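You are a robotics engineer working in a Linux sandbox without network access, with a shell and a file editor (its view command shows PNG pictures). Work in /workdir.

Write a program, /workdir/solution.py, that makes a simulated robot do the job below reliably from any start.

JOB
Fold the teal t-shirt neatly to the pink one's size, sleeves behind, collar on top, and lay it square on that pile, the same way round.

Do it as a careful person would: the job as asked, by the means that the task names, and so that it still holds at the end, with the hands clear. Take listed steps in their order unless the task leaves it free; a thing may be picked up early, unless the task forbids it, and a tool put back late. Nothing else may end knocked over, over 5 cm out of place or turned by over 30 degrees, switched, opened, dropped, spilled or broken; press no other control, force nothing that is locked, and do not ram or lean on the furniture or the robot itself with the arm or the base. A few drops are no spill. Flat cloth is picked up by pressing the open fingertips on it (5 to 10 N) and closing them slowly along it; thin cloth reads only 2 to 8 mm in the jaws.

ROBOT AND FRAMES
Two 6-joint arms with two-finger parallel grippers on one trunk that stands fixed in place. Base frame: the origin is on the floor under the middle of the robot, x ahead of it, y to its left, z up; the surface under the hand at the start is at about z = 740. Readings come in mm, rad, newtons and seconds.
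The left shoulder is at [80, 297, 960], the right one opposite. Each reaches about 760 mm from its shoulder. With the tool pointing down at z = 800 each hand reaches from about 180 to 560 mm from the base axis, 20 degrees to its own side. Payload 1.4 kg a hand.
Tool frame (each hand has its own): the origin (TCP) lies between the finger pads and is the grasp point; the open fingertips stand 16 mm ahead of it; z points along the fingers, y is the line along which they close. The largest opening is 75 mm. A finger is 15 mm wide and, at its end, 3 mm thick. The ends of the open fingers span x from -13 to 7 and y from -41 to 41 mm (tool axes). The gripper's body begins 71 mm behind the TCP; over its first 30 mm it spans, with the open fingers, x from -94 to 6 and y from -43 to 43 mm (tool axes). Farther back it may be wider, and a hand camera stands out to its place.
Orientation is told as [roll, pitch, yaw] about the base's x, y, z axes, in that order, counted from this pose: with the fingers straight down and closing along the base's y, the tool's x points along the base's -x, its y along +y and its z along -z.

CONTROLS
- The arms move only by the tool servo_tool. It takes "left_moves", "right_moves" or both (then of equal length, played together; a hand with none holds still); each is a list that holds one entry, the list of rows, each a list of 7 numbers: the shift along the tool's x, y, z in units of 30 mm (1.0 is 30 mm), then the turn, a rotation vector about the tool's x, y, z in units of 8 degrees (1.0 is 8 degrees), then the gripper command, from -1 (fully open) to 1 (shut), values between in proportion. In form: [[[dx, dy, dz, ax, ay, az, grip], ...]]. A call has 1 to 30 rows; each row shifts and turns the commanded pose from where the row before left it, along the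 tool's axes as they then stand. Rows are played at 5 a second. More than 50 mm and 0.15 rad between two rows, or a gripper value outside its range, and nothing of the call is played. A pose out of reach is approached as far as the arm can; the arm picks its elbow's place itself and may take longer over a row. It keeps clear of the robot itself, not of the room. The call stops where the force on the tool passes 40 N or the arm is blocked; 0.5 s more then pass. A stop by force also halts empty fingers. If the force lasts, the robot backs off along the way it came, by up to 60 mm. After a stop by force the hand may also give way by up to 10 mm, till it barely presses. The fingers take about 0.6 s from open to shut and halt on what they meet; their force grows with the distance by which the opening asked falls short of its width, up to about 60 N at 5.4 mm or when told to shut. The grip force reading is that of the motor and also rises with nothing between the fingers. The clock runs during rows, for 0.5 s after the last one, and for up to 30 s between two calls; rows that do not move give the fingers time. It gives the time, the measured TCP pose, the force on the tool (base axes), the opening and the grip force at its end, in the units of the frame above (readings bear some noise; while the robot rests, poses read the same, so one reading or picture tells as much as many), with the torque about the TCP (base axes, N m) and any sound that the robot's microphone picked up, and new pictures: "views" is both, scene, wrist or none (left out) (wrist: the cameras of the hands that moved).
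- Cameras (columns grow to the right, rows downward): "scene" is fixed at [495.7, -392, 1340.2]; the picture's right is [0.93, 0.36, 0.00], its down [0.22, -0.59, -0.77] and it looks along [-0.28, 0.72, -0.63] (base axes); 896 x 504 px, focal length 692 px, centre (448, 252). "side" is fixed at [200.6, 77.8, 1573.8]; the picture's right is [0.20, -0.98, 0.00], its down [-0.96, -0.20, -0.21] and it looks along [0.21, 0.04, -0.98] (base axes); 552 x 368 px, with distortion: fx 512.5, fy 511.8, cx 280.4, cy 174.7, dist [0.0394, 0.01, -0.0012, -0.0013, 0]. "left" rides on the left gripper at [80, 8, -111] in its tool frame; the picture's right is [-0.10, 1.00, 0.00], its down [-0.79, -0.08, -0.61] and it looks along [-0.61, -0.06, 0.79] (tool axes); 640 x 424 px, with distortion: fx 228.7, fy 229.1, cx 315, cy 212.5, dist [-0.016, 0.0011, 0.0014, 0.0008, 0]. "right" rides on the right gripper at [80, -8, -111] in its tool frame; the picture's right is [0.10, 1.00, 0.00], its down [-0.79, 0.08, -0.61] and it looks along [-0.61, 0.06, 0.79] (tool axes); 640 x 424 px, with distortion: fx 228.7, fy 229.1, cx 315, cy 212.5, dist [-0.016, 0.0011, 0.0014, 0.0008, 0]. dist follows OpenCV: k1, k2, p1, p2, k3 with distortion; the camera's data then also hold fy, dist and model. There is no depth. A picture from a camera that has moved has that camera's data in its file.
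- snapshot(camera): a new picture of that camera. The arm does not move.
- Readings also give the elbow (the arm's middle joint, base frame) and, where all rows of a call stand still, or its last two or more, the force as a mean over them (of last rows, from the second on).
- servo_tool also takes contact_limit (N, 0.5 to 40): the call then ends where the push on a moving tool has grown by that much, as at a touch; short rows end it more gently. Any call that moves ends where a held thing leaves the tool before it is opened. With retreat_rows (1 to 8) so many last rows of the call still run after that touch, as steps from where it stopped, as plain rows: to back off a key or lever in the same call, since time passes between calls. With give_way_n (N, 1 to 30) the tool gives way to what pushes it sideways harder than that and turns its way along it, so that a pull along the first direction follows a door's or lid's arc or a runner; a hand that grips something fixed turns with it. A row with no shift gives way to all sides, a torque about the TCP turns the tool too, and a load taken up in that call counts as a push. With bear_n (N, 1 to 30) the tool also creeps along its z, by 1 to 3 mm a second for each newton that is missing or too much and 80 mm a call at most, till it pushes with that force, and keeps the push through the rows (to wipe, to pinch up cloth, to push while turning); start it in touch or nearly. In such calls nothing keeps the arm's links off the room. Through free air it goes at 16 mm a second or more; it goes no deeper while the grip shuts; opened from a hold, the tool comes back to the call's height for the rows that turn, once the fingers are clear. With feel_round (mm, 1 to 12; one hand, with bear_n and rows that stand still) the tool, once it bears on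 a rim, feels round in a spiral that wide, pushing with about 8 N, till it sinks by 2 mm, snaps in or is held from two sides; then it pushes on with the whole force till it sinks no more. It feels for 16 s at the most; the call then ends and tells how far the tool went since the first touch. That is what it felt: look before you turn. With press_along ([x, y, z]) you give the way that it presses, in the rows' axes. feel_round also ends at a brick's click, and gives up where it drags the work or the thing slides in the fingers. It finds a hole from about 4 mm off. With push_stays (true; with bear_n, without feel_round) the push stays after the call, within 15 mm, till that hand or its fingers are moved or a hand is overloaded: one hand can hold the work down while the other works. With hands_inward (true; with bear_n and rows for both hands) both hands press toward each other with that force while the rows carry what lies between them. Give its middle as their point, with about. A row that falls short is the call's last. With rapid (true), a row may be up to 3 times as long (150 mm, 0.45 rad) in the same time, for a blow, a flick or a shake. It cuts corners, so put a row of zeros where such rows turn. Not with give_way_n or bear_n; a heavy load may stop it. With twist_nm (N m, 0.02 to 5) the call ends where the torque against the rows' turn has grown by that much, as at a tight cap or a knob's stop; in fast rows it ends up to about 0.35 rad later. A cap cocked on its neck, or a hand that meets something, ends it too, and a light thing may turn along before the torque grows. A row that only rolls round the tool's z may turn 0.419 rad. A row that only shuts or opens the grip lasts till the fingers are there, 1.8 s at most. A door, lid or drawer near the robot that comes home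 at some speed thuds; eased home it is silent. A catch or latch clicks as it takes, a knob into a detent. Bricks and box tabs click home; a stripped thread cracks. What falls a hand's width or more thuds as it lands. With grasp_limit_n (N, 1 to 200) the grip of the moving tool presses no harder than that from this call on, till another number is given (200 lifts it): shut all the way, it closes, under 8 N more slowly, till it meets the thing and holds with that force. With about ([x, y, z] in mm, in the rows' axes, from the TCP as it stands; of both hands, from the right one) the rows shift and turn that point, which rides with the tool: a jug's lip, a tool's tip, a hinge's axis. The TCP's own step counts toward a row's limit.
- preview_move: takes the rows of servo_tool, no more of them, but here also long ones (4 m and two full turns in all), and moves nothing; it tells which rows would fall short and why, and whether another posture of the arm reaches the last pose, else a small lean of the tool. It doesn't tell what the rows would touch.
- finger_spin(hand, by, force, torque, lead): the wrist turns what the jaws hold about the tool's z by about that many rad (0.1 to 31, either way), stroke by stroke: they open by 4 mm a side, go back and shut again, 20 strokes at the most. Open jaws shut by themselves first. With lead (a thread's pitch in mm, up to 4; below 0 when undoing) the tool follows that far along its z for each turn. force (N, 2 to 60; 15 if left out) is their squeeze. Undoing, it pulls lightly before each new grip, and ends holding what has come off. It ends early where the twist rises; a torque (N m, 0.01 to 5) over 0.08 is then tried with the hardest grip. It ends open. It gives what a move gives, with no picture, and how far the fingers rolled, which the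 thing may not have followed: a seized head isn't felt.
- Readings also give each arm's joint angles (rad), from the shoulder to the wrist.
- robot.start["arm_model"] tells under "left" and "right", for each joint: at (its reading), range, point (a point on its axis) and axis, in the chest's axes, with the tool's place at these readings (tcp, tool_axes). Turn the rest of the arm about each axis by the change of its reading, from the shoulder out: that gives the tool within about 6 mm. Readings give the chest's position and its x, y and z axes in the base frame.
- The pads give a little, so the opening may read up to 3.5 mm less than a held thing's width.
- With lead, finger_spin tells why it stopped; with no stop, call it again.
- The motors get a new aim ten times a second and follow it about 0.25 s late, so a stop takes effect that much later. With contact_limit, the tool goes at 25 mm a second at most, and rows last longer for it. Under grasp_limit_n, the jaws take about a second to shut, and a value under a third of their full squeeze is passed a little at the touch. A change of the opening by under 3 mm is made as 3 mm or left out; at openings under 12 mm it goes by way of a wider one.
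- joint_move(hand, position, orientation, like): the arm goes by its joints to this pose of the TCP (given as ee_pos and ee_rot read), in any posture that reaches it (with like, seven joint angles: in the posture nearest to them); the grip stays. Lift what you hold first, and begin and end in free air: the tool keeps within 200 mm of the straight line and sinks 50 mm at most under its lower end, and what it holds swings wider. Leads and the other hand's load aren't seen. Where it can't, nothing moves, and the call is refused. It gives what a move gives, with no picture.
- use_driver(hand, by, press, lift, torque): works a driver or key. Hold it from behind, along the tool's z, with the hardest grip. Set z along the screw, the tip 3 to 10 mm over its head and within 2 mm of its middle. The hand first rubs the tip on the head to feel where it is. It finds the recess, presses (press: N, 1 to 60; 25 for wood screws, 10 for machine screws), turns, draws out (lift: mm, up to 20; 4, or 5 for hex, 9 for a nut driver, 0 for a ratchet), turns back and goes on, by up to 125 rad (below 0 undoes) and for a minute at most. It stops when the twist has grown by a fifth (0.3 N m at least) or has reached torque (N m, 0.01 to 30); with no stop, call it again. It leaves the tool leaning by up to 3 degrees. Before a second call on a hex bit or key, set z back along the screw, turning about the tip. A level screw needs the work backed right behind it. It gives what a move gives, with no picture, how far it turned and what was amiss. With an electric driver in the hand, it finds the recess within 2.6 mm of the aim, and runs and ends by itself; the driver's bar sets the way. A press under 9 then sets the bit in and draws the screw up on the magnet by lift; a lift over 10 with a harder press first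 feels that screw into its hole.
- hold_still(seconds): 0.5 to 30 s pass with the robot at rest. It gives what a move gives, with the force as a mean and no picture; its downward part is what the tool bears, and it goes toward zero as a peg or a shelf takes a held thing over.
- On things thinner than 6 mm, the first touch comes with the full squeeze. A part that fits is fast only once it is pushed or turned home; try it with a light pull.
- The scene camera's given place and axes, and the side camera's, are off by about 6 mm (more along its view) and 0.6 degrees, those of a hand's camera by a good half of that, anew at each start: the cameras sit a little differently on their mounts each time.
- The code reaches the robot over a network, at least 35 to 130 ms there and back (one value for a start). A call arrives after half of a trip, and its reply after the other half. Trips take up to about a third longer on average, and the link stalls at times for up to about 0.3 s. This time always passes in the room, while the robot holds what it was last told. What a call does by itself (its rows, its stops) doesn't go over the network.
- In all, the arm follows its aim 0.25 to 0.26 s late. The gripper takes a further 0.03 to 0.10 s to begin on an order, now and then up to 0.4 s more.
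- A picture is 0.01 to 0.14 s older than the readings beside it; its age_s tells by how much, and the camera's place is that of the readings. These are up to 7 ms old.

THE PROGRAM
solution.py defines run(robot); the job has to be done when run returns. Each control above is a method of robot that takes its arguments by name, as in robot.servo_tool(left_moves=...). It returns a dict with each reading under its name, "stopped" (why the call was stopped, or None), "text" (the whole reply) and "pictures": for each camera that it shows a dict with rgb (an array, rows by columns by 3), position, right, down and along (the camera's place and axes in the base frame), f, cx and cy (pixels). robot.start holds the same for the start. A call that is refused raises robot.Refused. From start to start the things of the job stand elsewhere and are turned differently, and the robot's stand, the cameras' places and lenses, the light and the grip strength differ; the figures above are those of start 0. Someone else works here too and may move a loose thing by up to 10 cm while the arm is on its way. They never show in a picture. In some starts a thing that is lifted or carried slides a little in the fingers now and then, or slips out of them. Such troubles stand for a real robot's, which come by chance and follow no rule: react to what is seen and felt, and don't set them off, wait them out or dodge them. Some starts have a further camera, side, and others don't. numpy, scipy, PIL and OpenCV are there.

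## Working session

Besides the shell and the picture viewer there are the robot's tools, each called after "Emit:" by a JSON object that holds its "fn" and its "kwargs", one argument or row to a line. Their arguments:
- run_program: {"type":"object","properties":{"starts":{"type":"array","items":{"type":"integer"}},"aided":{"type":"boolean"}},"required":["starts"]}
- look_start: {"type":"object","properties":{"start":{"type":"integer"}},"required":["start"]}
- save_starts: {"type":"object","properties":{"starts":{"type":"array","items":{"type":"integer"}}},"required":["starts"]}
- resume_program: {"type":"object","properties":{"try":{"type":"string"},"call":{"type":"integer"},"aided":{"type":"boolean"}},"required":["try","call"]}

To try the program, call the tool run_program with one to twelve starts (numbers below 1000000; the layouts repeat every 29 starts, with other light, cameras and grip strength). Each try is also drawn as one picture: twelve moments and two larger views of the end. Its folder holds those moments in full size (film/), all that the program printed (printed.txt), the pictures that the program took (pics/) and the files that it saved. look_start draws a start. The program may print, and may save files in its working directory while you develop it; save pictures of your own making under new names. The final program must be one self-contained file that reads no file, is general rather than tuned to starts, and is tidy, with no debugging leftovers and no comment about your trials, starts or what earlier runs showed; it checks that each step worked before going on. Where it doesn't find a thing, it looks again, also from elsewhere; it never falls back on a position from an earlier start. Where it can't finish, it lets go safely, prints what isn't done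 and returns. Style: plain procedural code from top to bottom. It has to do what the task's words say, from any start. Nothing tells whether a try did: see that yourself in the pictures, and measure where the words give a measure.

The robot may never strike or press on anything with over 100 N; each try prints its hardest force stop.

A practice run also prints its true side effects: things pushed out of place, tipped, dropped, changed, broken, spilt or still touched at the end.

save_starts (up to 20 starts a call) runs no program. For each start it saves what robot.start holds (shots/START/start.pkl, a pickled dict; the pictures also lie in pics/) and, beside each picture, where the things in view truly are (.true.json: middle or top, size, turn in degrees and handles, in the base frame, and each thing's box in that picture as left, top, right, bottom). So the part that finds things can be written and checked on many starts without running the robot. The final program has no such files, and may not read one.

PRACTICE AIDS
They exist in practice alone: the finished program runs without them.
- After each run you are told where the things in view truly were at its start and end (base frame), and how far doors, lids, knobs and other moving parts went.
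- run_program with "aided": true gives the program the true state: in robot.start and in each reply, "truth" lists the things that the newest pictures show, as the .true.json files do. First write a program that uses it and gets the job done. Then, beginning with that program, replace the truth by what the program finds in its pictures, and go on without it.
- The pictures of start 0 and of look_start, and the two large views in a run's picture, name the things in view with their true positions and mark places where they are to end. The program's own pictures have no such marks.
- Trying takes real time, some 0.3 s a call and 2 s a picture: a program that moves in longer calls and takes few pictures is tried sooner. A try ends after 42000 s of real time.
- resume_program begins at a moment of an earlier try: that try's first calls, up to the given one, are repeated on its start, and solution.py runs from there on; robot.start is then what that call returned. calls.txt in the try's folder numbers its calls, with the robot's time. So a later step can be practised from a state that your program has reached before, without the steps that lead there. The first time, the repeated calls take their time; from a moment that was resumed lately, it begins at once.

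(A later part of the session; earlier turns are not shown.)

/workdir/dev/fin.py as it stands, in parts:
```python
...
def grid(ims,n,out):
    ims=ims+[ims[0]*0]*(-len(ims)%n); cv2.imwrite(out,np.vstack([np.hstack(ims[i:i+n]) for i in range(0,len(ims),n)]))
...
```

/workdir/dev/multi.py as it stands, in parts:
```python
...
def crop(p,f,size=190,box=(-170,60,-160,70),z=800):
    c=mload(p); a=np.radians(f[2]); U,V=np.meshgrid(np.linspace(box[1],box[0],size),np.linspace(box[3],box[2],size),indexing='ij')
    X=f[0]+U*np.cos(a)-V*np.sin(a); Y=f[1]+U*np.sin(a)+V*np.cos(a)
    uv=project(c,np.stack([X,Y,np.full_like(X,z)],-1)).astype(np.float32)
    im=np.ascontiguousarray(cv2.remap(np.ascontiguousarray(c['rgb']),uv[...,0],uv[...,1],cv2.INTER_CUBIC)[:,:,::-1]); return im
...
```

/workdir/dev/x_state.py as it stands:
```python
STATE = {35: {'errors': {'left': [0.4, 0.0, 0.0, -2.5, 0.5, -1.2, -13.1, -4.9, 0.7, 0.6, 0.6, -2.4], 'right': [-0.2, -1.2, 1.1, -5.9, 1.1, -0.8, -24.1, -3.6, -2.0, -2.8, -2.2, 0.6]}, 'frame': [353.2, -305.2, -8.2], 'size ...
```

Emit:
{"fn": "run_program", "kwargs": {
  "starts": [45,38,27,12,44,17,34,43,26,1,20,13],
  "aided": true
}}

```text
start 45: the program ran to its end; ended at 191 s after 114 calls; force stops 0; side effects: none; picture: runs/029_start45/film.png
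truly, at the start (base frame, mm): teal t-shirt middle [480.0, 117.0, 742.0], its own corners (two of the hem, then the upper outer ends) [[220.0, 299.0, 742.0], [221.0, -66.0, 743.0], [607.0, -157.0, 743.0], [606.0, 391.0, 743.0]], the middle of its top edge [704.0, 117.0, 742.0], 100% lying open; folded pink t-shirt middle [312.0, -311.0, 771.0], turned -90.0 degrees; folded grey t-shirt middle [309.0, -309.0, 750.0], turned -93.0 degrees
truly, at the end (base frame, mm): teal t-shirt middle [301.0, -299.0, 793.0], its own corners (two of the hem, then the upper outer ends) [[417.0, -226.0, 783.0], [411.0, -316.0, 783.0], [305.0, -245.0, 782.0], [356.0, -289.0, 786.0]], the middle of its top edge [415.0, -310.0, 792.0], 29% lying open; folded pink t-shirt middle [312.0, -311.0, 771.0], turned -90.0 degrees; folded grey t-shirt middle [309.0, -309.0, 750.0], turned -93.0 degrees
truly, parts that move: white card box inner wall turns from 90 (shut) to 0 (open) degrees: 0 at the start, 0 to 0 on the way, 0 at the end; white card box wall top turns from 90 (shut) to 0 (open) degrees: 0 at the start, 0 to 0 on the way, 0 at the end; white card box front wall turns from 90 (shut) to 0 (open) degrees: -0 at the start, -0 to -0 on the way, -0 at the end; white card box left front ear turns from 90 (shut) to 0 (open) degrees: 0 at the start, 0 to 0 on the way, 0 at the end; white card box left side turns from 90 (shut) to 0 (open) degrees: 0 at the start, 0 to 0 on the way, 0 at the end; white card box left back ear turns from 90 (shut) to 0 (open) degrees: 0 at the start, 0 to 0 on the way, 0 at the end; white card box back wall turns from 90 (shut) to 0 (open) degrees: -0 at the start, -0 to -0 on the way, -0 at the end; white card box right front ear turns from 90 (shut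) to 0 (open) degrees: 0 at the start, 0 to 0 on the way, 0 at the end
Its far, left, near and right edges lie 3, 23, 7 and -8 mm beyond those of the pink shirt; its collar is -11 mm off the middle.
Done: the teal t-shirt lies folded on the pile.

start 38: the program ran to its end; ended at 212 s after 132 calls; force stops 0; side effects: none; picture: runs/029_start38/film.png
truly, at the start (base frame, mm): teal t-shirt middle [485.0, 134.0, 742.0], its own corners (two of the hem, then the upper outer ends) [[212.0, 296.0, 742.0], [240.0, -68.0, 743.0], [632.0, -130.0, 743.0], [591.0, 417.0, 743.0]], the middle of its top edge [708.0, 150.0, 742.0], 100% lying open; folded pink t-shirt middle [391.0, -295.0, 771.0], turned -102.0 degrees; folded grey t-shirt middle [389.0, -296.0, 750.0], turned -105.0 degrees
truly, at the end (base frame, mm): teal t-shirt middle [371.0, -285.0, 793.0], its own corners (two of the hem, then the upper outer ends) [[510.0, -247.0, 783.0], [451.0, -337.0, 783.0], [397.0, -242.0, 782.0], [425.0, -291.0, 782.0]], the middle of its top edge [474.0, -347.0, 787.0], 29% lying open; folded pink t-shirt middle [391.0, -295.0, 771.0], turned -102.0 degrees; folded grey t-shirt middle [389.0, -296.0, 750.0], turned -105.0 degrees
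truly, parts that move: white card box right front ear turns from 90 (shut) to 0 (open) degrees: 0 at the start, 0 to 0 on the way, 0 at the end; white card box inner wall turns from 90 (shut) to 0 (open) degrees: 0 at the start, 0 to 0 on the way, 0 at the end; white card box wall top turns from 90 (shut) to 0 (open) degrees: 0 at the start, 0 to 0 on the way, 0 at the end; white card box front wall turns from 90 (shut) to 0 (open) degrees: -0 at the start, -0 to -0 on the way, -0 at the end; white card box right side turns from 90 (shut) to 0 (open) degrees: 0 at the start, 0 to 0 on the way, 0 at the end; white card box left front ear turns from 90 (shut) to 0 (open) degrees: 0 at the start, 0 to 0 on the way, 0 at the end; white card box left side turns from 90 (shut) to 0 (open) degrees: 0 at the start, 0 to 0 on the way, 0 at the end; white card box right back ear turns from 90 (shut) to 0 (open) degrees: 0 at the start, 0 to 0 on the way, 0 at the end
Its far, left, near and right edges lie 0, 12, 31 and 16 mm beyond those of the pink shirt; its collar is -30 mm off the middle.
Not done: it is not of the pink shirt's size; it is not square on the pile; the collar is not in the middle.

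start 27: the program ran to its end; ended at 184 s after 112 calls; force stops 0; side effects: none; picture: runs/029_start27/film.png
truly, at the start (base frame, mm): teal t-shirt middle [545.0, 167.0, 742.0], its own corners (two of the hem, then the upper outer ends) [[285.0, 349.0, 742.0], [285.0, -15.0, 743.0], [672.0, -108.0, 742.0], [672.0, 441.0, 743.0]], the middle of its top edge [769.0, 167.0, 742.0], 100% lying open; folded pink t-shirt middle [463.0, -305.0, 771.0], turned -89.0 degrees; folded grey t-shirt middle [460.0, -301.0, 750.0], turned -92.0 degrees
truly, at the end (base frame, mm): teal t-shirt middle [462.0, -295.0, 795.0], its own corners (two of the hem, then the upper outer ends) [[570.0, -253.0, 783.0], [560.0, -308.0, 783.0], [480.0, -247.0, 782.0], [491.0, -307.0, 792.0]], the middle of its top edge [578.0, -300.0, 786.0], 28% lying open; folded pink t-shirt middle [463.0, -305.0, 771.0], turned -89.0 degrees; folded grey t-shirt middle [460.0, -301.0, 750.0], turned -92.0 degrees
truly, parts that move: white card box inner wall turns from 90 (shut) to 0 (open) degrees: 0 at the start, 0 to 0 on the way, 0 at the end; white card box right front ear turns from 90 (shut) to 0 (open) degrees: 0 at the start, 0 to 0 on the way, 0 at the end; white card box wall top turns from 90 (shut) to 0 (open) degrees: 0 at the start, 0 to 0 on the way, 0 at the end; white card box right side turns from 90 (shut) to 0 (open) degrees: 0 at the start, 0 to 0 on the way, 0 at the end; white card box front wall turns from 90 (shut) to 0 (open) degrees: -0 at the start, -0 to -0 on the way, -0 at the end; white card box right back ear turns from 90 (shut) to 0 (open) degrees: 0 at the start, 0 to 0 on the way, 0 at the end; white card box left front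 ear turns from 90 (shut) to 0 (open) degrees: 0 at the start, 0 to 0 on the way, 0 at the end; white card box back wall turns from 90 (shut) to 0 (open) degrees: -0 at the start, -0 to -0 on the way, -0 at the end
Its far, left, near and right edges lie 19, 13, -9 and -8 mm beyond those of the pink shirt; its collar is 12 mm off the middle.
Done: the teal t-shirt lies folded on the pile.

start 12: the program ran to its end; ended at 192 s after 116 calls; force stops 0; side effects: none; picture: runs/029_start12/film.png
truly, at the start (base frame, mm): teal t-shirt middle [447.0, 95.0, 742.0], its own corners (two of the hem, then the upper outer ends) [[187.0, 277.0, 742.0], [187.0, -87.0, 743.0], [574.0, -179.0, 743.0], [574.0, 369.0, 743.0]], the middle of its top edge [671.0, 95.0, 742.0], 100% lying open; folded pink t-shirt middle [310.0, -289.0, 771.0], turned -90.0 degrees; folded grey t-shirt middle [308.0, -287.0, 750.0], turned -93.0 degrees
truly, at the end (base frame, mm): teal t-shirt middle [299.0, -290.0, 792.0], its own corners (two of the hem, then the upper outer ends) [[417.0, -204.0, 783.0], [398.0, -320.0, 783.0], [277.0, -266.0, 782.0], [358.0, -268.0, 782.0]], the middle of its top edge [411.0, -288.0, 788.0], 31% lying open; folded pink t-shirt middle [310.0, -289.0, 771.0], turned -90.0 degrees; folded grey t-shirt middle [308.0, -287.0, 750.0], turned -93.0 degrees
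truly, parts that move: white card box inner wall turns from 90 (shut) to 0 (open) degrees: 0 at the start, 0 to 0 on the way, 0 at the end; white card box wall top turns from 90 (shut) to 0 (open) degrees: 0 at the start, 0 to 0 on the way, 0 at the end; white card box front wall turns from 90 (shut) to 0 (open) degrees: -0 at the start, -0 to -0 on the way, -0 at the end; white card box left front ear turns from 90 (shut) to 0 (open) degrees: 0 at the start, 0 to 0 on the way, 0 at the end; white card box left side turns from 90 (shut) to 0 (open) degrees: 0 at the start, 0 to 0 on the way, 0 at the end; white card box left back ear turns from 90 (shut) to 0 (open) degrees: 0 at the start, 0 to 0 on the way, 0 at the end; white card box right front ear turns from 90 (shut) to 0 (open) degrees: 0 at the start, 0 to 0 on the way, 0 at the end; white card box right side turns from 90 (shut) to 0 (open) degrees: 0 at the start, 0 to 0 on the way, 0 at the end
Its far, left, near and right edges lie -3, 18, 2 and 21 mm beyond those of the pink shirt; its collar is -9 mm off the middle.
Not done: it is not of the pink shirt's size.

start 44: the program ran to its end; ended at 174 s after 111 calls; force stops 0; side effects: none; picture: runs/029_start44/film.png
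truly, at the start (base frame, mm): teal t-shirt middle [434.0, 184.0, 742.0], its own corners (two of the hem, then the upper outer ends) [[174.0, 366.0, 742.0], [175.0, 1.0, 743.0], [561.0, -90.0, 743.0], [561.0, 458.0, 743.0]], the middle of its top edge [658.0, 184.0, 742.0], 100% lying open; folded pink t-shirt middle [359.0, -287.0, 771.0], turned -97.0 degrees; folded grey t-shirt middle [356.0, -289.0, 750.0], turned -99.0 degrees
truly, at the end (base frame, mm): teal t-shirt middle [377.0, 36.0, 749.0], its own corners (two of the hem, then the upper outer ends) [[473.0, 225.0, 742.0], [505.0, -111.0, 750.0], [383.0, -168.0, 741.0], [358.0, 265.0, 743.0]], the middle of its top edge [489.0, 62.0, 746.0], 50% lying open; folded pink t-shirt middle [359.0, -287.0, 771.0], turned -97.0 degrees; folded grey t-shirt middle [356.0, -289.0, 750.0], turned -99.0 degrees; white card box inner wall middle [313.0, -438.0, 741.0], turned to 0.0 degrees (shut 90.0, open 0.0)
truly, parts that move: white card box inner wall turns from 90 (shut) to 0 (open) degrees: 0 at the start, 0 to 0 on the way, 0 at the end; white card box wall top turns from 90 (shut) to 0 (open) degrees: 0 at the start, 0 to 0 on the way, 0 at the end; white card box right front ear turns from 90 (shut) to 0 (open) degrees: 0 at the start, 0 to 0 on the way, 0 at the end; white card box front wall turns from 90 (shut) to 0 (open) degrees: -0 at the start, -0 to -0 on the way, -0 at the end; white card box right side turns from 90 (shut) to 0 (open) degrees: 0 at the start, 0 to 0 on the way, 0 at the end; white card box left front ear turns from 90 (shut) to 0 (open) degrees: 0 at the start, 0 to 0 on the way, 0 at the end; white card box left side turns from 90 (shut) to 0 (open) degrees: 0 at the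 start, 0 to 0 on the way, 0 at the end; white card box right back ear turns from 90 (shut) to 0 (open) degrees: 0 at the start, 0 to 0 on the way, 0 at the end
Not done: an arm was stopped: stopped in row 3 (left hand): the arm was blocked (arm near the other arm); the commanded pose is now the measured one.

start 17: the program ran to its end; ended at 178 s after 112 calls; force stops 0; side effects: none; picture: runs/029_start17/film.png
truly, at the start (base frame, mm): teal t-shirt middle [473.0, 132.0, 742.0], its own corners (two of the hem, then the upper outer ends) [[218.0, 320.0, 742.0], [209.0, -45.0, 743.0], [594.0, -146.0, 743.0], [606.0, 403.0, 743.0]], the middle of its top edge [697.0, 126.0, 742.0], 100% lying open; folded pink t-shirt middle [433.0, -314.0, 771.0], turned -101.0 degrees; folded grey t-shirt middle [431.0, -316.0, 750.0], turned -104.0 degrees
truly, at the end (base frame, mm): teal t-shirt middle [430.0, -311.0, 792.0], its own corners (two of the hem, then the upper outer ends) [[553.0, -286.0, 783.0], [529.0, -357.0, 783.0], [436.0, -269.0, 782.0], [458.0, -305.0, 784.0]], the middle of its top edge [546.0, -340.0, 787.0], 30% lying open; folded pink t-shirt middle [433.0, -314.0, 771.0], turned -101.0 degrees; folded grey t-shirt middle [431.0, -316.0, 750.0], turned -104.0 degrees
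truly, parts that move: white card box inner wall turns from 90 (shut) to 0 (open) degrees: 0 at the start, 0 to 0 on the way, 0 at the end; white card box wall top turns from 90 (shut) to 0 (open) degrees: 0 at the start, 0 to 0 on the way, 0 at the end; white card box front wall turns from 90 (shut) to 0 (open) degrees: -0 at the start, -0 to -0 on the way, -0 at the end; white card box left front ear turns from 90 (shut) to 0 (open) degrees: 0 at the start, 0 to 0 on the way, 0 at the end; white card box left side turns from 90 (shut) to 0 (open) degrees: 0 at the start, 0 to 0 on the way, 0 at the end; white card box back wall turns from 90 (shut) to 0 (open) degrees: -0 at the start, -0 to -0 on the way, -0 at the end; white card box left back ear turns from 90 (shut) to 0 (open) degrees: 0 at the start, 0 to 0 on the way, 0 at the end; white card box right front ear turns from 90 (shut) to 0 (open) degrees: 0 at the start, 0 to 0 on the way, 0 at the end
Its far, left, near and right edges lie 15, 7, -4 and 11 mm beyond those of the pink shirt; its collar is -14 mm off the middle.
Done: the teal t-shirt lies folded on the pile.

start 34: the program ran to its end; ended at 212 s after 134 calls; force stops 0; side effects: none; picture: runs/029_start34/film.png
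truly, at the start (base frame, mm): teal t-shirt middle [447.0, 95.0, 742.0], its own corners (two of the hem, then the upper outer ends) [[187.0, 277.0, 742.0], [187.0, -87.0, 743.0], [574.0, -180.0, 743.0], [574.0, 369.0, 743.0]], the middle of its top edge [671.0, 95.0, 742.0], 100% lying open; folded pink t-shirt middle [339.0, -323.0, 771.0], turned -100.0 degrees; folded grey t-shirt middle [337.0, -326.0, 750.0], turned -103.0 degrees
truly, at the end (base frame, mm): teal t-shirt middle [320.0, -321.0, 795.0], its own corners (two of the hem, then the upper outer ends) [[454.0, -268.0, 783.0], [424.0, -357.0, 783.0], [316.0, -275.0, 783.0], [372.0, -325.0, 782.0]], the middle of its top edge [425.0, -361.0, 794.0], 28% lying open; folded pink t-shirt middle [339.0, -323.0, 771.0], turned -100.0 degrees; folded grey t-shirt middle [337.0, -326.0, 750.0], turned -103.0 degrees
truly, parts that move: white card box inner wall turns from 90 (shut) to 0 (open) degrees: 0 at the start, 0 to 0 on the way, 0 at the end; white card box wall top turns from 90 (shut) to 0 (open) degrees: 0 at the start, 0 to 0 on the way, 0 at the end; white card box right front ear turns from 90 (shut) to 0 (open) degrees: 0 at the start, 0 to 0 on the way, 0 at the end; white card box front wall turns from 90 (shut) to 0 (open) degrees: -0 at the start, -0 to -0 on the way, -0 at the end; white card box left front ear turns from 90 (shut) to 0 (open) degrees: 0 at the start, 0 to 0 on the way, 0 at the end; white card box right side turns from 90 (shut) to 0 (open) degrees: 0 at the start, 0 to 0 on the way, 0 at the end; white card box left side turns from 90 (shut) to 0 (open) degrees: 0 at the start, 0 to 0 on the way, 0 at the end; white card box right back ear turns from 90 (shut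) to 0 (open) degrees: 0 at the start, 0 to 0 on the way, 0 at the end
Its far, left, near and right edges lie -6, 8, 16 and 6 mm beyond those of the pink shirt; its collar is -17 mm off the middle.
Not done: it has a pleat.

start 43: the program ran to its end; ended at 175 s after 112 calls; force stops 0; side effects: none; picture: runs/029_start43/film.png
truly, at the start (base frame, mm): teal t-shirt middle [472.0, 151.0, 742.0], its own corners (two of the hem, then the upper outer ends) [[218.0, 340.0, 742.0], [207.0, -24.0, 743.0], [591.0, -127.0, 743.0], [606.0, 421.0, 743.0]], the middle of its top edge [696.0, 144.0, 742.0], 100% lying open; folded pink t-shirt middle [374.0, -306.0, 771.0], turned -80.0 degrees; folded grey t-shirt middle [374.0, -296.0, 750.0], turned -83.0 degrees
truly, at the end (base frame, mm): teal t-shirt middle [364.0, -307.0, 791.0], its own corners (two of the hem, then the upper outer ends) [[462.0, -221.0, 783.0], [465.0, -318.0, 783.0], [336.0, -294.0, 783.0], [404.0, -296.0, 782.0]], the middle of its top edge [483.0, -287.0, 786.0], 31% lying open; folded pink t-shirt middle [374.0, -306.0, 771.0], turned -80.0 degrees; folded grey t-shirt middle [374.0, -296.0, 750.0], turned -83.0 degrees
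truly, parts that move: white card box inner wall turns from 90 (shut) to 0 (open) degrees: 0 at the start, 0 to 0 on the way, 0 at the end; white card box wall top turns from 90 (shut) to 0 (open) degrees: 0 at the start, 0 to 0 on the way, 0 at the end; white card box front wall turns from 90 (shut) to 0 (open) degrees: -0 at the start, -0 to -0 on the way, -0 at the end; white card box left front ear turns from 90 (shut) to 0 (open) degrees: 0 at the start, 0 to 0 on the way, 0 at the end; white card box left side turns from 90 (shut) to 0 (open) degrees: 0 at the start, 0 to 0 on the way, 0 at the end; white card box left back ear turns from 90 (shut) to 0 (open) degrees: 0 at the start, 0 to 0 on the way, 0 at the end; white card box back wall turns from 90 (shut) to 0 (open) degrees: -0 at the start, -0 to -0 on the way, -0 at the end; white card box right front ear turns from 90 (shut) to 0 (open) degrees: 0 at the start, 0 to 0 on the way, 0 at the end
Its far, left, near and right edges lie 8, 11, 0 and 21 mm beyond those of the pink shirt; its collar is -9 mm off the middle.
Not done: it is not of the pink shirt's size.

start 26: the program ran to its end; ended at 184 s after 112 calls; force stops 0; side effects: none; picture: runs/029_start26/film.png
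truly, at the start (base frame, mm): teal t-shirt middle [447.0, 95.0, 742.0], its own corners (two of the hem, then the upper outer ends) [[187.0, 277.0, 742.0], [187.0, -87.0, 743.0], [574.0, -180.0, 743.0], [574.0, 369.0, 743.0]], the middle of its top edge [671.0, 95.0, 742.0], 100% lying open; folded pink t-shirt middle [360.0, -336.0, 771.0], turned -76.0 degrees; folded grey t-shirt middle [359.0, -327.0, 750.0], turned -79.0 degrees
truly, at the end (base frame, mm): teal t-shirt middle [353.0, -343.0, 794.0], its own corners (two of the hem, then the upper outer ends) [[440.0, -256.0, 783.0], [471.0, -332.0, 783.0], [339.0, -301.0, 783.0], [368.0, -306.0, 786.0]], the middle of its top edge [466.0, -309.0, 793.0], 29% lying open; folded pink t-shirt middle [360.0, -336.0, 771.0], turned -76.0 degrees; folded grey t-shirt middle [359.0, -327.0, 750.0], turned -79.0 degrees
truly, parts that move: white card box inner wall turns from 90 (shut) to 0 (open) degrees: 0 at the start, 0 to 0 on the way, 0 at the end; white card box wall top turns from 90 (shut) to 0 (open) degrees: 0 at the start, 0 to 0 on the way, 0 at the end; white card box right front ear turns from 90 (shut) to 0 (open) degrees: 0 at the start, 0 to 0 on the way, 0 at the end; white card box front wall turns from 90 (shut) to 0 (open) degrees: -0 at the start, -0 to -0 on the way, -0 at the end; white card box left front ear turns from 90 (shut) to 0 (open) degrees: 0 at the start, 0 to 0 on the way, 0 at the end; white card box right side turns from 90 (shut) to 0 (open) degrees: 0 at the start, 0 to 0 on the way, 0 at the end; white card box left side turns from 90 (shut) to 0 (open) degrees: 0 at the start, 0 to 0 on the way, 0 at the end; white card box back wall turns from 90 (shut) to 0 (open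) degrees: -0 at the start, -0 to -0 on the way, -0 at the end
Its far, left, near and right edges lie 11, 5, -1 and 9 mm beyond those of the pink shirt; its collar is -10 mm off the middle.
Done: the teal t-shirt lies folded on the pile.

start 1: the program ran to its end; ended at 182 s after 112 calls; force stops 0; side effects: none; picture: runs/029_start1/film.png
truly, at the start (base frame, mm): teal t-shirt middle [432.0, 127.0, 742.0], its own corners (two of the hem, then the upper outer ends) [[169.0, 304.0, 742.0], [176.0, -61.0, 743.0], [564.0, -145.0, 743.0], [553.0, 404.0, 743.0]], the middle of its top edge [656.0, 132.0, 742.0], 100% lying open; folded pink t-shirt middle [324.0, -346.0, 771.0], turned -90.0 degrees; folded grey t-shirt middle [321.0, -343.0, 750.0], turned -92.0 degrees
truly, at the end (base frame, mm): teal t-shirt middle [317.0, -334.0, 795.0], its own corners (two of the hem, then the upper outer ends) [[427.0, -284.0, 783.0], [420.0, -343.0, 783.0], [316.0, -280.0, 782.0], [361.0, -329.0, 786.0]], the middle of its top edge [432.0, -353.0, 797.0], 27% lying open; folded pink t-shirt middle [324.0, -346.0, 771.0], turned -90.0 degrees; folded grey t-shirt middle [321.0, -343.0, 750.0], turned -92.0 degrees
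truly, parts that move: white card box inner wall turns from 90 (shut) to 0 (open) degrees: 0 at the start, 0 to 0 on the way, 0 at the end; white card box wall top turns from 90 (shut) to 0 (open) degrees: 0 at the start, 0 to 0 on the way, 0 at the end; white card box front wall turns from 90 (shut) to 0 (open) degrees: -0 at the start, -0 to -0 on the way, -0 at the end; white card box left front ear turns from 90 (shut) to 0 (open) degrees: 0 at the start, 0 to 0 on the way, 0 at the end; white card box left side turns from 90 (shut) to 0 (open) degrees: 0 at the start, 0 to 0 on the way, 0 at the end; white card box back wall turns from 90 (shut) to 0 (open) degrees: -0 at the start, -0 to -0 on the way, -0 at the end; white card box left back ear turns from 90 (shut) to 0 (open) degrees: 0 at the start, 0 to 0 on the way, 0 at the end; white card box right front ear turns from 90 (shut) to 0 (open) degrees: 0 at the start, 0 to 0 on the way, 0 at the end
Its far, left, near and right edges lie 2, 9, 6 and -14 mm beyond those of the pink shirt; its collar is 1 mm off the middle.
Done: the teal t-shirt lies folded on the pile.

start 20: the program ran to its end; ended at 176 s after 112 calls; force stops 0; side effects: none; picture: runs/029_start20/film.png
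truly, at the start (base frame, mm): teal t-shirt middle [487.0, 140.0, 742.0], its own corners (two of the hem, then the upper outer ends) [[233.0, 330.0, 742.0], [222.0, -35.0, 743.0], [606.0, -138.0, 743.0], [622.0, 410.0, 743.0]], the middle of its top edge [711.0, 133.0, 742.0], 100% lying open; folded pink t-shirt middle [441.0, -340.0, 771.0], turned -86.0 degrees; folded grey t-shirt middle [441.0, -334.0, 750.0], turned -89.0 degrees
truly, at the end (base frame, mm): teal t-shirt middle [441.0, -327.0, 795.0], its own corners (two of the hem, then the upper outer ends) [[545.0, -274.0, 783.0], [545.0, -334.0, 783.0], [459.0, -262.0, 782.0], [471.0, -340.0, 792.0]], the middle of its top edge [545.0, -311.0, 790.0], 27% lying open; folded pink t-shirt middle [441.0, -340.0, 771.0], turned -86.0 degrees; folded grey t-shirt middle [441.0, -334.0, 750.0], turned -89.0 degrees
truly, parts that move: white card box inner wall turns from 90 (shut) to 0 (open) degrees: 0 at the start, 0 to 0 on the way, 0 at the end; white card box wall top turns from 90 (shut) to 0 (open) degrees: 0 at the start, 0 to 0 on the way, 0 at the end; white card box front wall turns from 90 (shut) to 0 (open) degrees: -0 at the start, -0 to -0 on the way, -0 at the end; white card box left front ear turns from 90 (shut) to 0 (open) degrees: 0 at the start, 0 to 0 on the way, 0 at the end; white card box left side turns from 90 (shut) to 0 (open) degrees: 0 at the start, 0 to 0 on the way, 0 at the end; white card box left back ear turns from 90 (shut) to 0 (open) degrees: 0 at the start, 0 to 0 on the way, 0 at the end; white card box back wall turns from 90 (shut) to 0 (open) degrees: -0 at the start, -0 to -0 on the way, -0 at the end; white card box right front ear turns from 90 (shut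) to 0 (open) degrees: 0 at the start, 0 to 0 on the way, 0 at the end
Its far, left, near and right edges lie 14, 4, -2 and -8 mm beyond those of the pink shirt; its collar is -1 mm off the middle.
Done: the teal t-shirt lies folded on the pile.

start 13: the program ran to its end; ended at 200 s after 128 calls; force stops 0; side effects: none; picture: runs/029_start13/film.png
truly, at the start (base frame, mm): teal t-shirt middle [473.0, 185.0, 742.0], its own corners (two of the hem, then the upper outer ends) [[210.0, 363.0, 742.0], [217.0, -2.0, 743.0], [605.0, -87.0, 743.0], [595.0, 462.0, 743.0]], the middle of its top edge [697.0, 189.0, 742.0], 100% lying open; folded pink t-shirt middle [500.0, -288.0, 771.0], turned -84.0 degrees; folded grey t-shirt middle [500.0, -281.0, 750.0], turned -86.0 degrees
truly, at the end (base frame, mm): teal t-shirt middle [470.0, -290.0, 797.0], its own corners (two of the hem, then the upper outer ends) [[572.0, -214.0, 783.0], [562.0, -293.0, 783.0], [474.0, -227.0, 782.0], [508.0, -314.0, 791.0]], the middle of its top edge [577.0, -288.0, 784.0], 24% lying open; folded pink t-shirt middle [500.0, -288.0, 771.0], turned -84.0 degrees; folded grey t-shirt middle [500.0, -281.0, 750.0], turned -86.0 degrees; white card box inner wall middle [363.0, -438.0, 741.0], turned to 0.0 degrees (shut 90.0, open 0.0)
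truly, parts that move: white card box inner wall turns from 90 (shut) to 0 (open) degrees: 0 at the start, 0 to 0 on the way, 0 at the end; white card box right front ear turns from 90 (shut) to 0 (open) degrees: 0 at the start, 0 to 0 on the way, 0 at the end; white card box wall top turns from 90 (shut) to 0 (open) degrees: 0 at the start, 0 to 0 on the way, 0 at the end; white card box front wall turns from 90 (shut) to 0 (open) degrees: -0 at the start, -0 to -0 on the way, -0 at the end; white card box right side turns from 90 (shut) to 0 (open) degrees: 0 at the start, 0 to 0 on the way, 0 at the end; white card box left front ear turns from 90 (shut) to 0 (open) degrees: 0 at the start, 0 to 0 on the way, 0 at the end; white card box right back ear turns from 90 (shut) to 0 (open) degrees: 0 at the start, 0 to 0 on the way, 0 at the end; white card box left side turns from 90 (shut) to 0 (open) degrees: 0 at the start, 0 to 0 on the way, 0 at the end
Its far, left, near and right edges lie -13, -7, 27 and 3 mm beyond those of the pink shirt; its collar is -23 mm off the middle.
Not done: it is not square on the pile.
```

```bash
cd /workdir; cat dev/top.py; cat dev/fx.py; cat dev/hm.py; cat dev/mkstate.py; ls runs/029_start45 | head -80 | tr '\n' ' '; for s in 45 38 27 12 44 17 34 43 26 1 20 13; do echo "== $s"; grep -h 'furrow\|widest\|!!' runs/029_start$s/log.txt | tr '\n' ';'; echo; done
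```

```text
"""top views of a batch -> /tmp/top.png ; left views -> /tmp/left.png"""
import sys; sys.path.insert(0,'/workdir/dev')
from fin import *
ds=sorted(glob.glob(f'/workdir/runs/{sys.argv[1]}_start*'),key=lambda d:int(d.split('start')[-1]))
ims=[];more=[]
for d in ds:
    f=frame_of(d); a=np.radians(f[2]); want=np.r_[f[:2]-105*np.array([-np.sin(a),np.cos(a)]),1165]
    c=[p for p in sorted(glob.glob(d+'/pics/*_right.png'))[-5:] if np.linalg.norm(load(p)['position']-want)<50]
    if not c: print('no top view',d); continue
    ims.append(view(c[0],f,R=170,s=0.72))
    if len(c)>1: more.append(view(c[-1],f,R=170,s=0.72))
    print(d.split('/')[-1],[l.split('] ')[-1].split()[0] for l in open(d+'/log.txt') if 'TRUE' in l][-3:],end=' | ')
grid(ims+more,4,'/tmp/top.png')
def raw(d,cam,k,box):
    im=cv2.imread(sorted(glob.glob(d+f'/pics/*_{cam}.png'))[k])[box]; im=cv2.resize(im,None,fx=475/im.shape[1],fy=475/im.shape[1],interpolation=cv2.INTER_CUBIC); cv2.putText(im,d.split('/')[-1],(4,14),0,0.5,(0,255,255),1); return im
grid([raw(d,'left',-1,np.s_[100:300,110:410]) for d in ds],4,'/tmp/left.png')
"""python3 dev/fx.py RUN[,RUN..] NAME[,NAME..] [cam]: rectified views of resumed experiments -> /tmp/a.png"""
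import sys; sys.path.insert(0,'/workdir/dev')
from multi import *
exec(open('/workdir/dev/x_state.py').read())
rows=[]; names=sys.argv[2].split(','); size=min(1900//len(names),470)
for r in sys.argv[1].split(','):
    d=glob.glob(f'/workdir/runs/{r}*')[0]; f=np.array(STATE[int(d.split('start')[-1])]['frame'])
    for cam in (sys.argv[3] if len(sys.argv)>3 else 'right').split(','):
        row=[]
        for n in names:
            p=sorted(glob.glob(f'{d}/m_*_{n}_{cam.rstrip("0")}.png'))
            if not p: row.append(np.zeros((size,size,3),np.uint8)); continue
            p=p[0]
            if cam=='right0': im=cv2.resize(cv2.imread(p)[:,108:532],(size,size),interpolation=cv2.INTER_CUBIC)
            else:
                im=crop(p,f,size,(-170,170,-170,170),800); k=size/340; cv2.rectangle(im,(int(63*k),int(49*k)),(int(277*k),int(291*k)),(255,255,255),1)
            cv2.putText(im,d.split('/')[-1]+' '+n,(3,13),0,0.45,(0,255,255),1); row.append(im)
        rows.append(np.hstack(row))
cv2.imwrite('/tmp/a.png',np.vstack(rows))
import sys; sys.path.insert(0,'/workdir/dev')
from multi import *
exec(open('/workdir/dev/x_state.py').read())
def hmap(paths,f,size=340,R=170):
    zs=np.arange(780,832,1.5); cost=[]
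    cs=[mload(p) for p in paths]; a=np.radians(f[2]); U,V=np.meshgrid(np.linspace(R,-R,size),np.linspace(R,-R,size),indexing='ij')
    X=f[0]+U*np.cos(a)-V*np.sin(a); Y=f[1]+U*np.sin(a)+V*np.cos(a)
    gs=[np.log(c['rgb'].astype(np.float32).mean(2)+5) for c in cs]; gs=[cv2.GaussianBlur(g,(0,0),0.7)-cv2.GaussianBlur(g,(0,0),5) for g in gs]
    B=lambda x:cv2.GaussianBlur(x,(0,0),6)
    for z in zs:
        ims=[];ok=[]
        for c,g in zip(cs,gs):
            uv=project(c,np.stack([X,Y,np.full_like(X,z)],-1)).astype(np.float32); ims.append(cv2.remap(g,uv[...,0],uv[...,1],cv2.INTER_CUBIC)); ok.append(cv2.erode(cv2.remap(c['free'].astype(np.uint8),uv[...,0],uv[...,1],cv2.INTER_NEAREST),np.ones((9,9))))
        P=[(i,j) for i in range(len(ims)) for j in range(i) if np.linalg.norm(cs[i]['position']-cs[j]['position'])<90]; n=[np.sqrt(B(x*x)+1e-8) for x in ims]
        cost.append(sum(ok[i]*ok[j]*B(ims[i]*ims[j])/n[i]/n[j] for i,j in P)/(sum(ok[i]*ok[j] for i,j in P)+0.3))
    return zs[np.argmax(cost,0)]-781
if __name__=='__main__':
    out=[]
    for r in sys.argv[1].split(','):
        d=glob.glob(f'/workdir/runs/{r}*')[0]; f=np.array(STATE[int(d.split('start')[-1])]['frame'])
        for n in sys.argv[2].split(','):
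            ps=sorted(glob.glob(d+f'/m_*_n{n}_right.png'))
            if not ps: continue
            h=hmap(ps,f,300,150); h=cv2.medianBlur(h.astype(np.float32),5); k=470/300
            im=cv2.resize(cv2.applyColorMap((h*4.5).clip(0,255).astype(np.uint8),cv2.COLORMAP_JET),(470,470)); ph=crop(glob.glob(d+f'/m_*_{n}_right.png')[0],f,470,(-150,150,-150,150),800)
            for i in range(50,260,25):
                for j in range(50,260,25): cv2.putText(im,'%d'%np.median(h[i-4:i+5,j-4:j+5]),(int(k*j)-10,int(k*i)+5),0,0.45,(0,0,0),1)
            cv2.rectangle(ph,(int(43*k),int(29*k)),(int(257*k),int(271*k)),(255,255,255),1)
            c=h[55:240,62:238]; cv2.putText(ph,'%s %s std %.1f p10 %d p90 %d'%(d.split('/')[-1],n,c.std(),*np.percentile(c,[10,90])),(3,14),0,0.5,(0,0,255),1)
            out.append(np.hstack([im,ph]))
    grid(out,2,'/tmp/a.png')
"""python3 dev/mkstate.py BATCH -> dev/x_state.py: what the program knew in each try (for resumed practice runs)"""
import sys, re, glob, json, numpy as np, cv2
ns={}; exec(''.join(open(f'/workdir/src/{f}.py').read() for f in ('a_head','b_kin','c_move','d_see')),ns)
S={}
for d in glob.glob(f'/workdir/runs/{sys.argv[1]}_start*'):
    t=open(d+'/log.txt').read(); arr=lambda s:[float(x) for x in s.split(',')]
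    l=[l for l in t.split('\n') if '= calibrate' in l][-1]; e=re.findall(r"array\(\[(.*?)\]",l)
    l=[l for l in t.split('\n') if '= find_pile' in l][-1]; f=arr(re.search(r"array\(\[(.*?)\]",l).group(1)); size=[float(x) for x in re.findall(r"float64\((.*?)\)",l)]
    l=[l for l in t.split('\n') if '= follow_pile' in l]
    if l: f=[float(x) for x in l[-1].split('[')[1].split(']')[0].split()]
    cast={p.split('_')[-1][:-4]:ns['colour_cast'](dict(rgb=cv2.imread(p)[...,::-1].copy())).round(3).tolist() for p in glob.glob(d+'/pics/000_*.png')}
    S[int(d.split('start')[-1])]=dict(errors=dict(left=arr(e[0]),right=arr(e[1])),frame=f,size=size,cast=cast)
open('/workdir/dev/x_state.py','w').write('STATE = '+repr(S)+'\n')
calls.txt film film.png log.txt m_01_look_right.pkl m_01_look_right.png m_02_look_scene.pkl m_02_look_scene.png m_03_look_right.pkl m_03_look_right.png m_04_look_scene.pkl m_04_look_scene.png m_05_nend_right.pkl m_05_nend_right.png m_06_nend_right.pkl m_06_nend_right.png m_07_nend_right.pkl m_07_nend_right.png m_08_nend_right.pkl m_08_nend_right.png m_09_nend_right.pkl m_09_nend_right.png m_10_nend_right.pkl m_10_nend_right.png m_11_end_right.pkl m_11_end_right.png m_12_end_scene.pkl m_12_end_scene.png pics printed.txt solution.py view_001_scene.pkl view_003_left.pkl view_004_right.pkl view_007_left.pkl view_009_left.pkl view_011_left.pkl view_013_left.pkl view_015_left.pkl view_017_left.pkl view_020_right.pkl view_022_right.pkl view_024_right.pkl view_026_right.pkl view_028_right.pkl view_030_scene.pkl view_032_right.pkl view_034_right.pkl view_036_right.pkl view_038_left.pkl view_039_right.pkl view_040_scene.pkl view_042_scene.pkl view_055_left.pkl view_056_scene.pkl view_058_scene.pkl view_067_right.pkl view_068_scene.pkl view_070_scene.pkl view_077_left.pkl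 view_086_right.pkl view_091_right.pkl view_093_right.pkl == 45
  = widest_swing -80.0 [np.float64(0.0), np.float64(-24.0), np.float64(-24.0), np.float64(-4.0), np.float64(0.0)];  = widest_swing -80.0 [np.float64(0.0), np.float64(-24.0), np.float64(-24.0), np.float64(-4.0), np.float64(0.0)];  = furrow 0.06;  = furrow 0.06;
== 38
  = widest_swing -110.0 [np.float64(0.0), np.float64(-6.0), np.float64(-8.0), np.float64(0.0), np.float64(0.0)];  = widest_swing -110.0 [np.float64(0.0), np.float64(-6.0), np.float64(-8.0), np.float64(0.0), np.float64(0.0)];   !! left hand out of reach, approached as far as the arm can: row 1 (row 1: the arm can't take that pose from this posture; short by 0.0 mm and 0.105 rad);  = furrow 0.19;  = furrow 0.19;  = furrow 0.17;  = furrow 0.06;
== 27
  = widest_swing -80.0 [np.float64(0.0), np.float64(10.0), np.float64(8.0), np.float64(0.0), np.float64(0.0)];  = widest_swing -80.0 [np.float64(0.0), np.float64(10.0), np.float64(8.0), np.float64(0.0), np.float64(0.0)];  = furrow 0.02;  = furrow 0.02;
== 12
  = widest_swing -110.0 [np.float64(0.0), np.float64(-20.0), np.float64(-20.0), np.float64(0.0), np.float64(0.0)];  = widest_swing -110.0 [np.float64(0.0), np.float64(-20.0), np.float64(-20.0), np.float64(0.0), np.float64(0.0)];  = furrow 0.04;  = furrow 0.05;
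== 44
   !! right hand out of reach, approached as far as the arm can: row 5 (row 5: the arm would meet the robot's body; short by 0.0 mm and 0.0 rad);   !! right hand out of reach, approached as far as the arm can: row 3 (row 3: the arm would meet the other arm; short by 22.0 mm and 0.0 rad);
== 17
   !! stopped in row 8 (left hand): the held thing left the tool; the commanded pose is now the measured one;  = widest_swing -110.0 [np.float64(0.0), np.float64(8.0), np.float64(6.0), np.float64(0.0), np.float64(0.0)];  = widest_swing -110.0 [np.float64(0.0), np.float64(8.0), np.float64(6.0), np.float64(0.0), np.float64(0.0)];   !! left hand out of reach, approached as far as the arm can: row 16 (row 16: the arm can't take that pose from this posture; short by 10.0 mm and 0.035 rad);  = furrow 0.09;  = furrow 0.04;
== 34
  = widest_swing -94.0 [np.float64(0.0), np.float64(-8.0), np.float64(-10.0), np.float64(0.0), np.float64(0.0)];  = widest_swing -94.0 [np.float64(0.0), np.float64(-8.0), np.float64(-10.0), np.float64(0.0), np.float64(0.0)];  = furrow 0.38;  = furrow 0.37;  = furrow 0.40;  = furrow 0.21;
== 43
  = widest_swing -110.0 [np.float64(0.0), np.float64(-6.0), np.float64(-6.0), np.float64(0.0), np.float64(0.0)];  = widest_swing -110.0 [np.float64(0.0), np.float64(-6.0), np.float64(-6.0), np.float64(0.0), np.float64(0.0)];  = furrow 0.05;  = furrow 0.04;
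== 26
  = widest_swing -86.0 [np.float64(0.0), np.float64(10.0), np.float64(4.0), np.float64(-4.0), np.float64(-6.0)];  = widest_swing -86.0 [np.float64(0.0), np.float64(10.0), np.float64(4.0), np.float64(-4.0), np.float64(-6.0)];  = furrow 0.09;  = furrow 0.09;
== 1
  = widest_swing -56.0 [np.float64(0.0), np.float64(-18.0), np.float64(-18.0), np.float64(-4.0), np.float64(0.0)];  = widest_swing -56.0 [np.float64(0.0), np.float64(-18.0), np.float64(-18.0), np.float64(-4.0), np.float64(0.0)];  = furrow 0.02;  = furrow 0.02;
== 20
  = widest_swing -70.0 [np.float64(0.0), np.float64(10.0), np.float64(6.0), np.float64(0.0), np.float64(0.0)];  = widest_swing -70.0 [np.float64(0.0), np.float64(10.0), np.float64(6.0), np.float64(0.0), np.float64(0.0)];  = furrow 0.03;  = furrow 0.03;
== 13
  = widest_swing -84.0 [np.float64(0.0), np.float64(10.0), np.float64(8.0), np.float64(0.0), np.float64(0.0)];  = widest_swing -84.0 [np.float64(0.0), np.float64(10.0), np.float64(8.0), np.float64(0.0), np.float64(0.0)];  = furrow 0.46;  = furrow 0.17;  = furrow 0.08;  = furrow 0.07;
```

```bash
cd /workdir; sed -i 's/l=\[l for l in t.split(.\\n.) if .= follow_pile. in l\]$/&/' dev/mkstate.py; python3 dev/mkstate.py 029; cat > dev/tv.py <<'E'
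"""python3 dev/tv.py BATCH [name] [cam]: rectified views of a batch -> /tmp/a.png"""
import sys; sys.path.insert(0,'/workdir/dev')
from multi import *
exec(open('/workdir/dev/x_state.py').read())
name=sys.argv[2] if len(sys.argv)>2 else 'end'; cam=sys.argv[3] if len(sys.argv)>3 else 'right'; size=470; out=[]
for d in sorted(glob.glob(f'/workdir/runs/{sys.argv[1]}_start*'),key=lambda d:int(d.split('start')[-1])):
    p=sorted(glob.glob(f'{d}/m_*_{name}_{cam}.png'))
    if not p: continue
    f=np.array(STATE[int(d.split('start')[-1])]['frame'])
    im=crop(p[0],f,size,(-170,170,-170,170),795); k=size/340; cv2.rectangle(im,(int(63*k),int(49*k)),(int(277*k),int(291*k)),(255,255,255),1)
    cv2.putText(im,d.split('/')[-1]+' '+name,(3,13),0,0.5,(0,255,255),1); out.append(im)
grid(out,4,'/tmp/a.png')
E
python3 dev/tv.py 029 end; cp /tmp/a.png /tmp/b.png; python3 dev/tv.py 029 look
```

```text
(no output)
```

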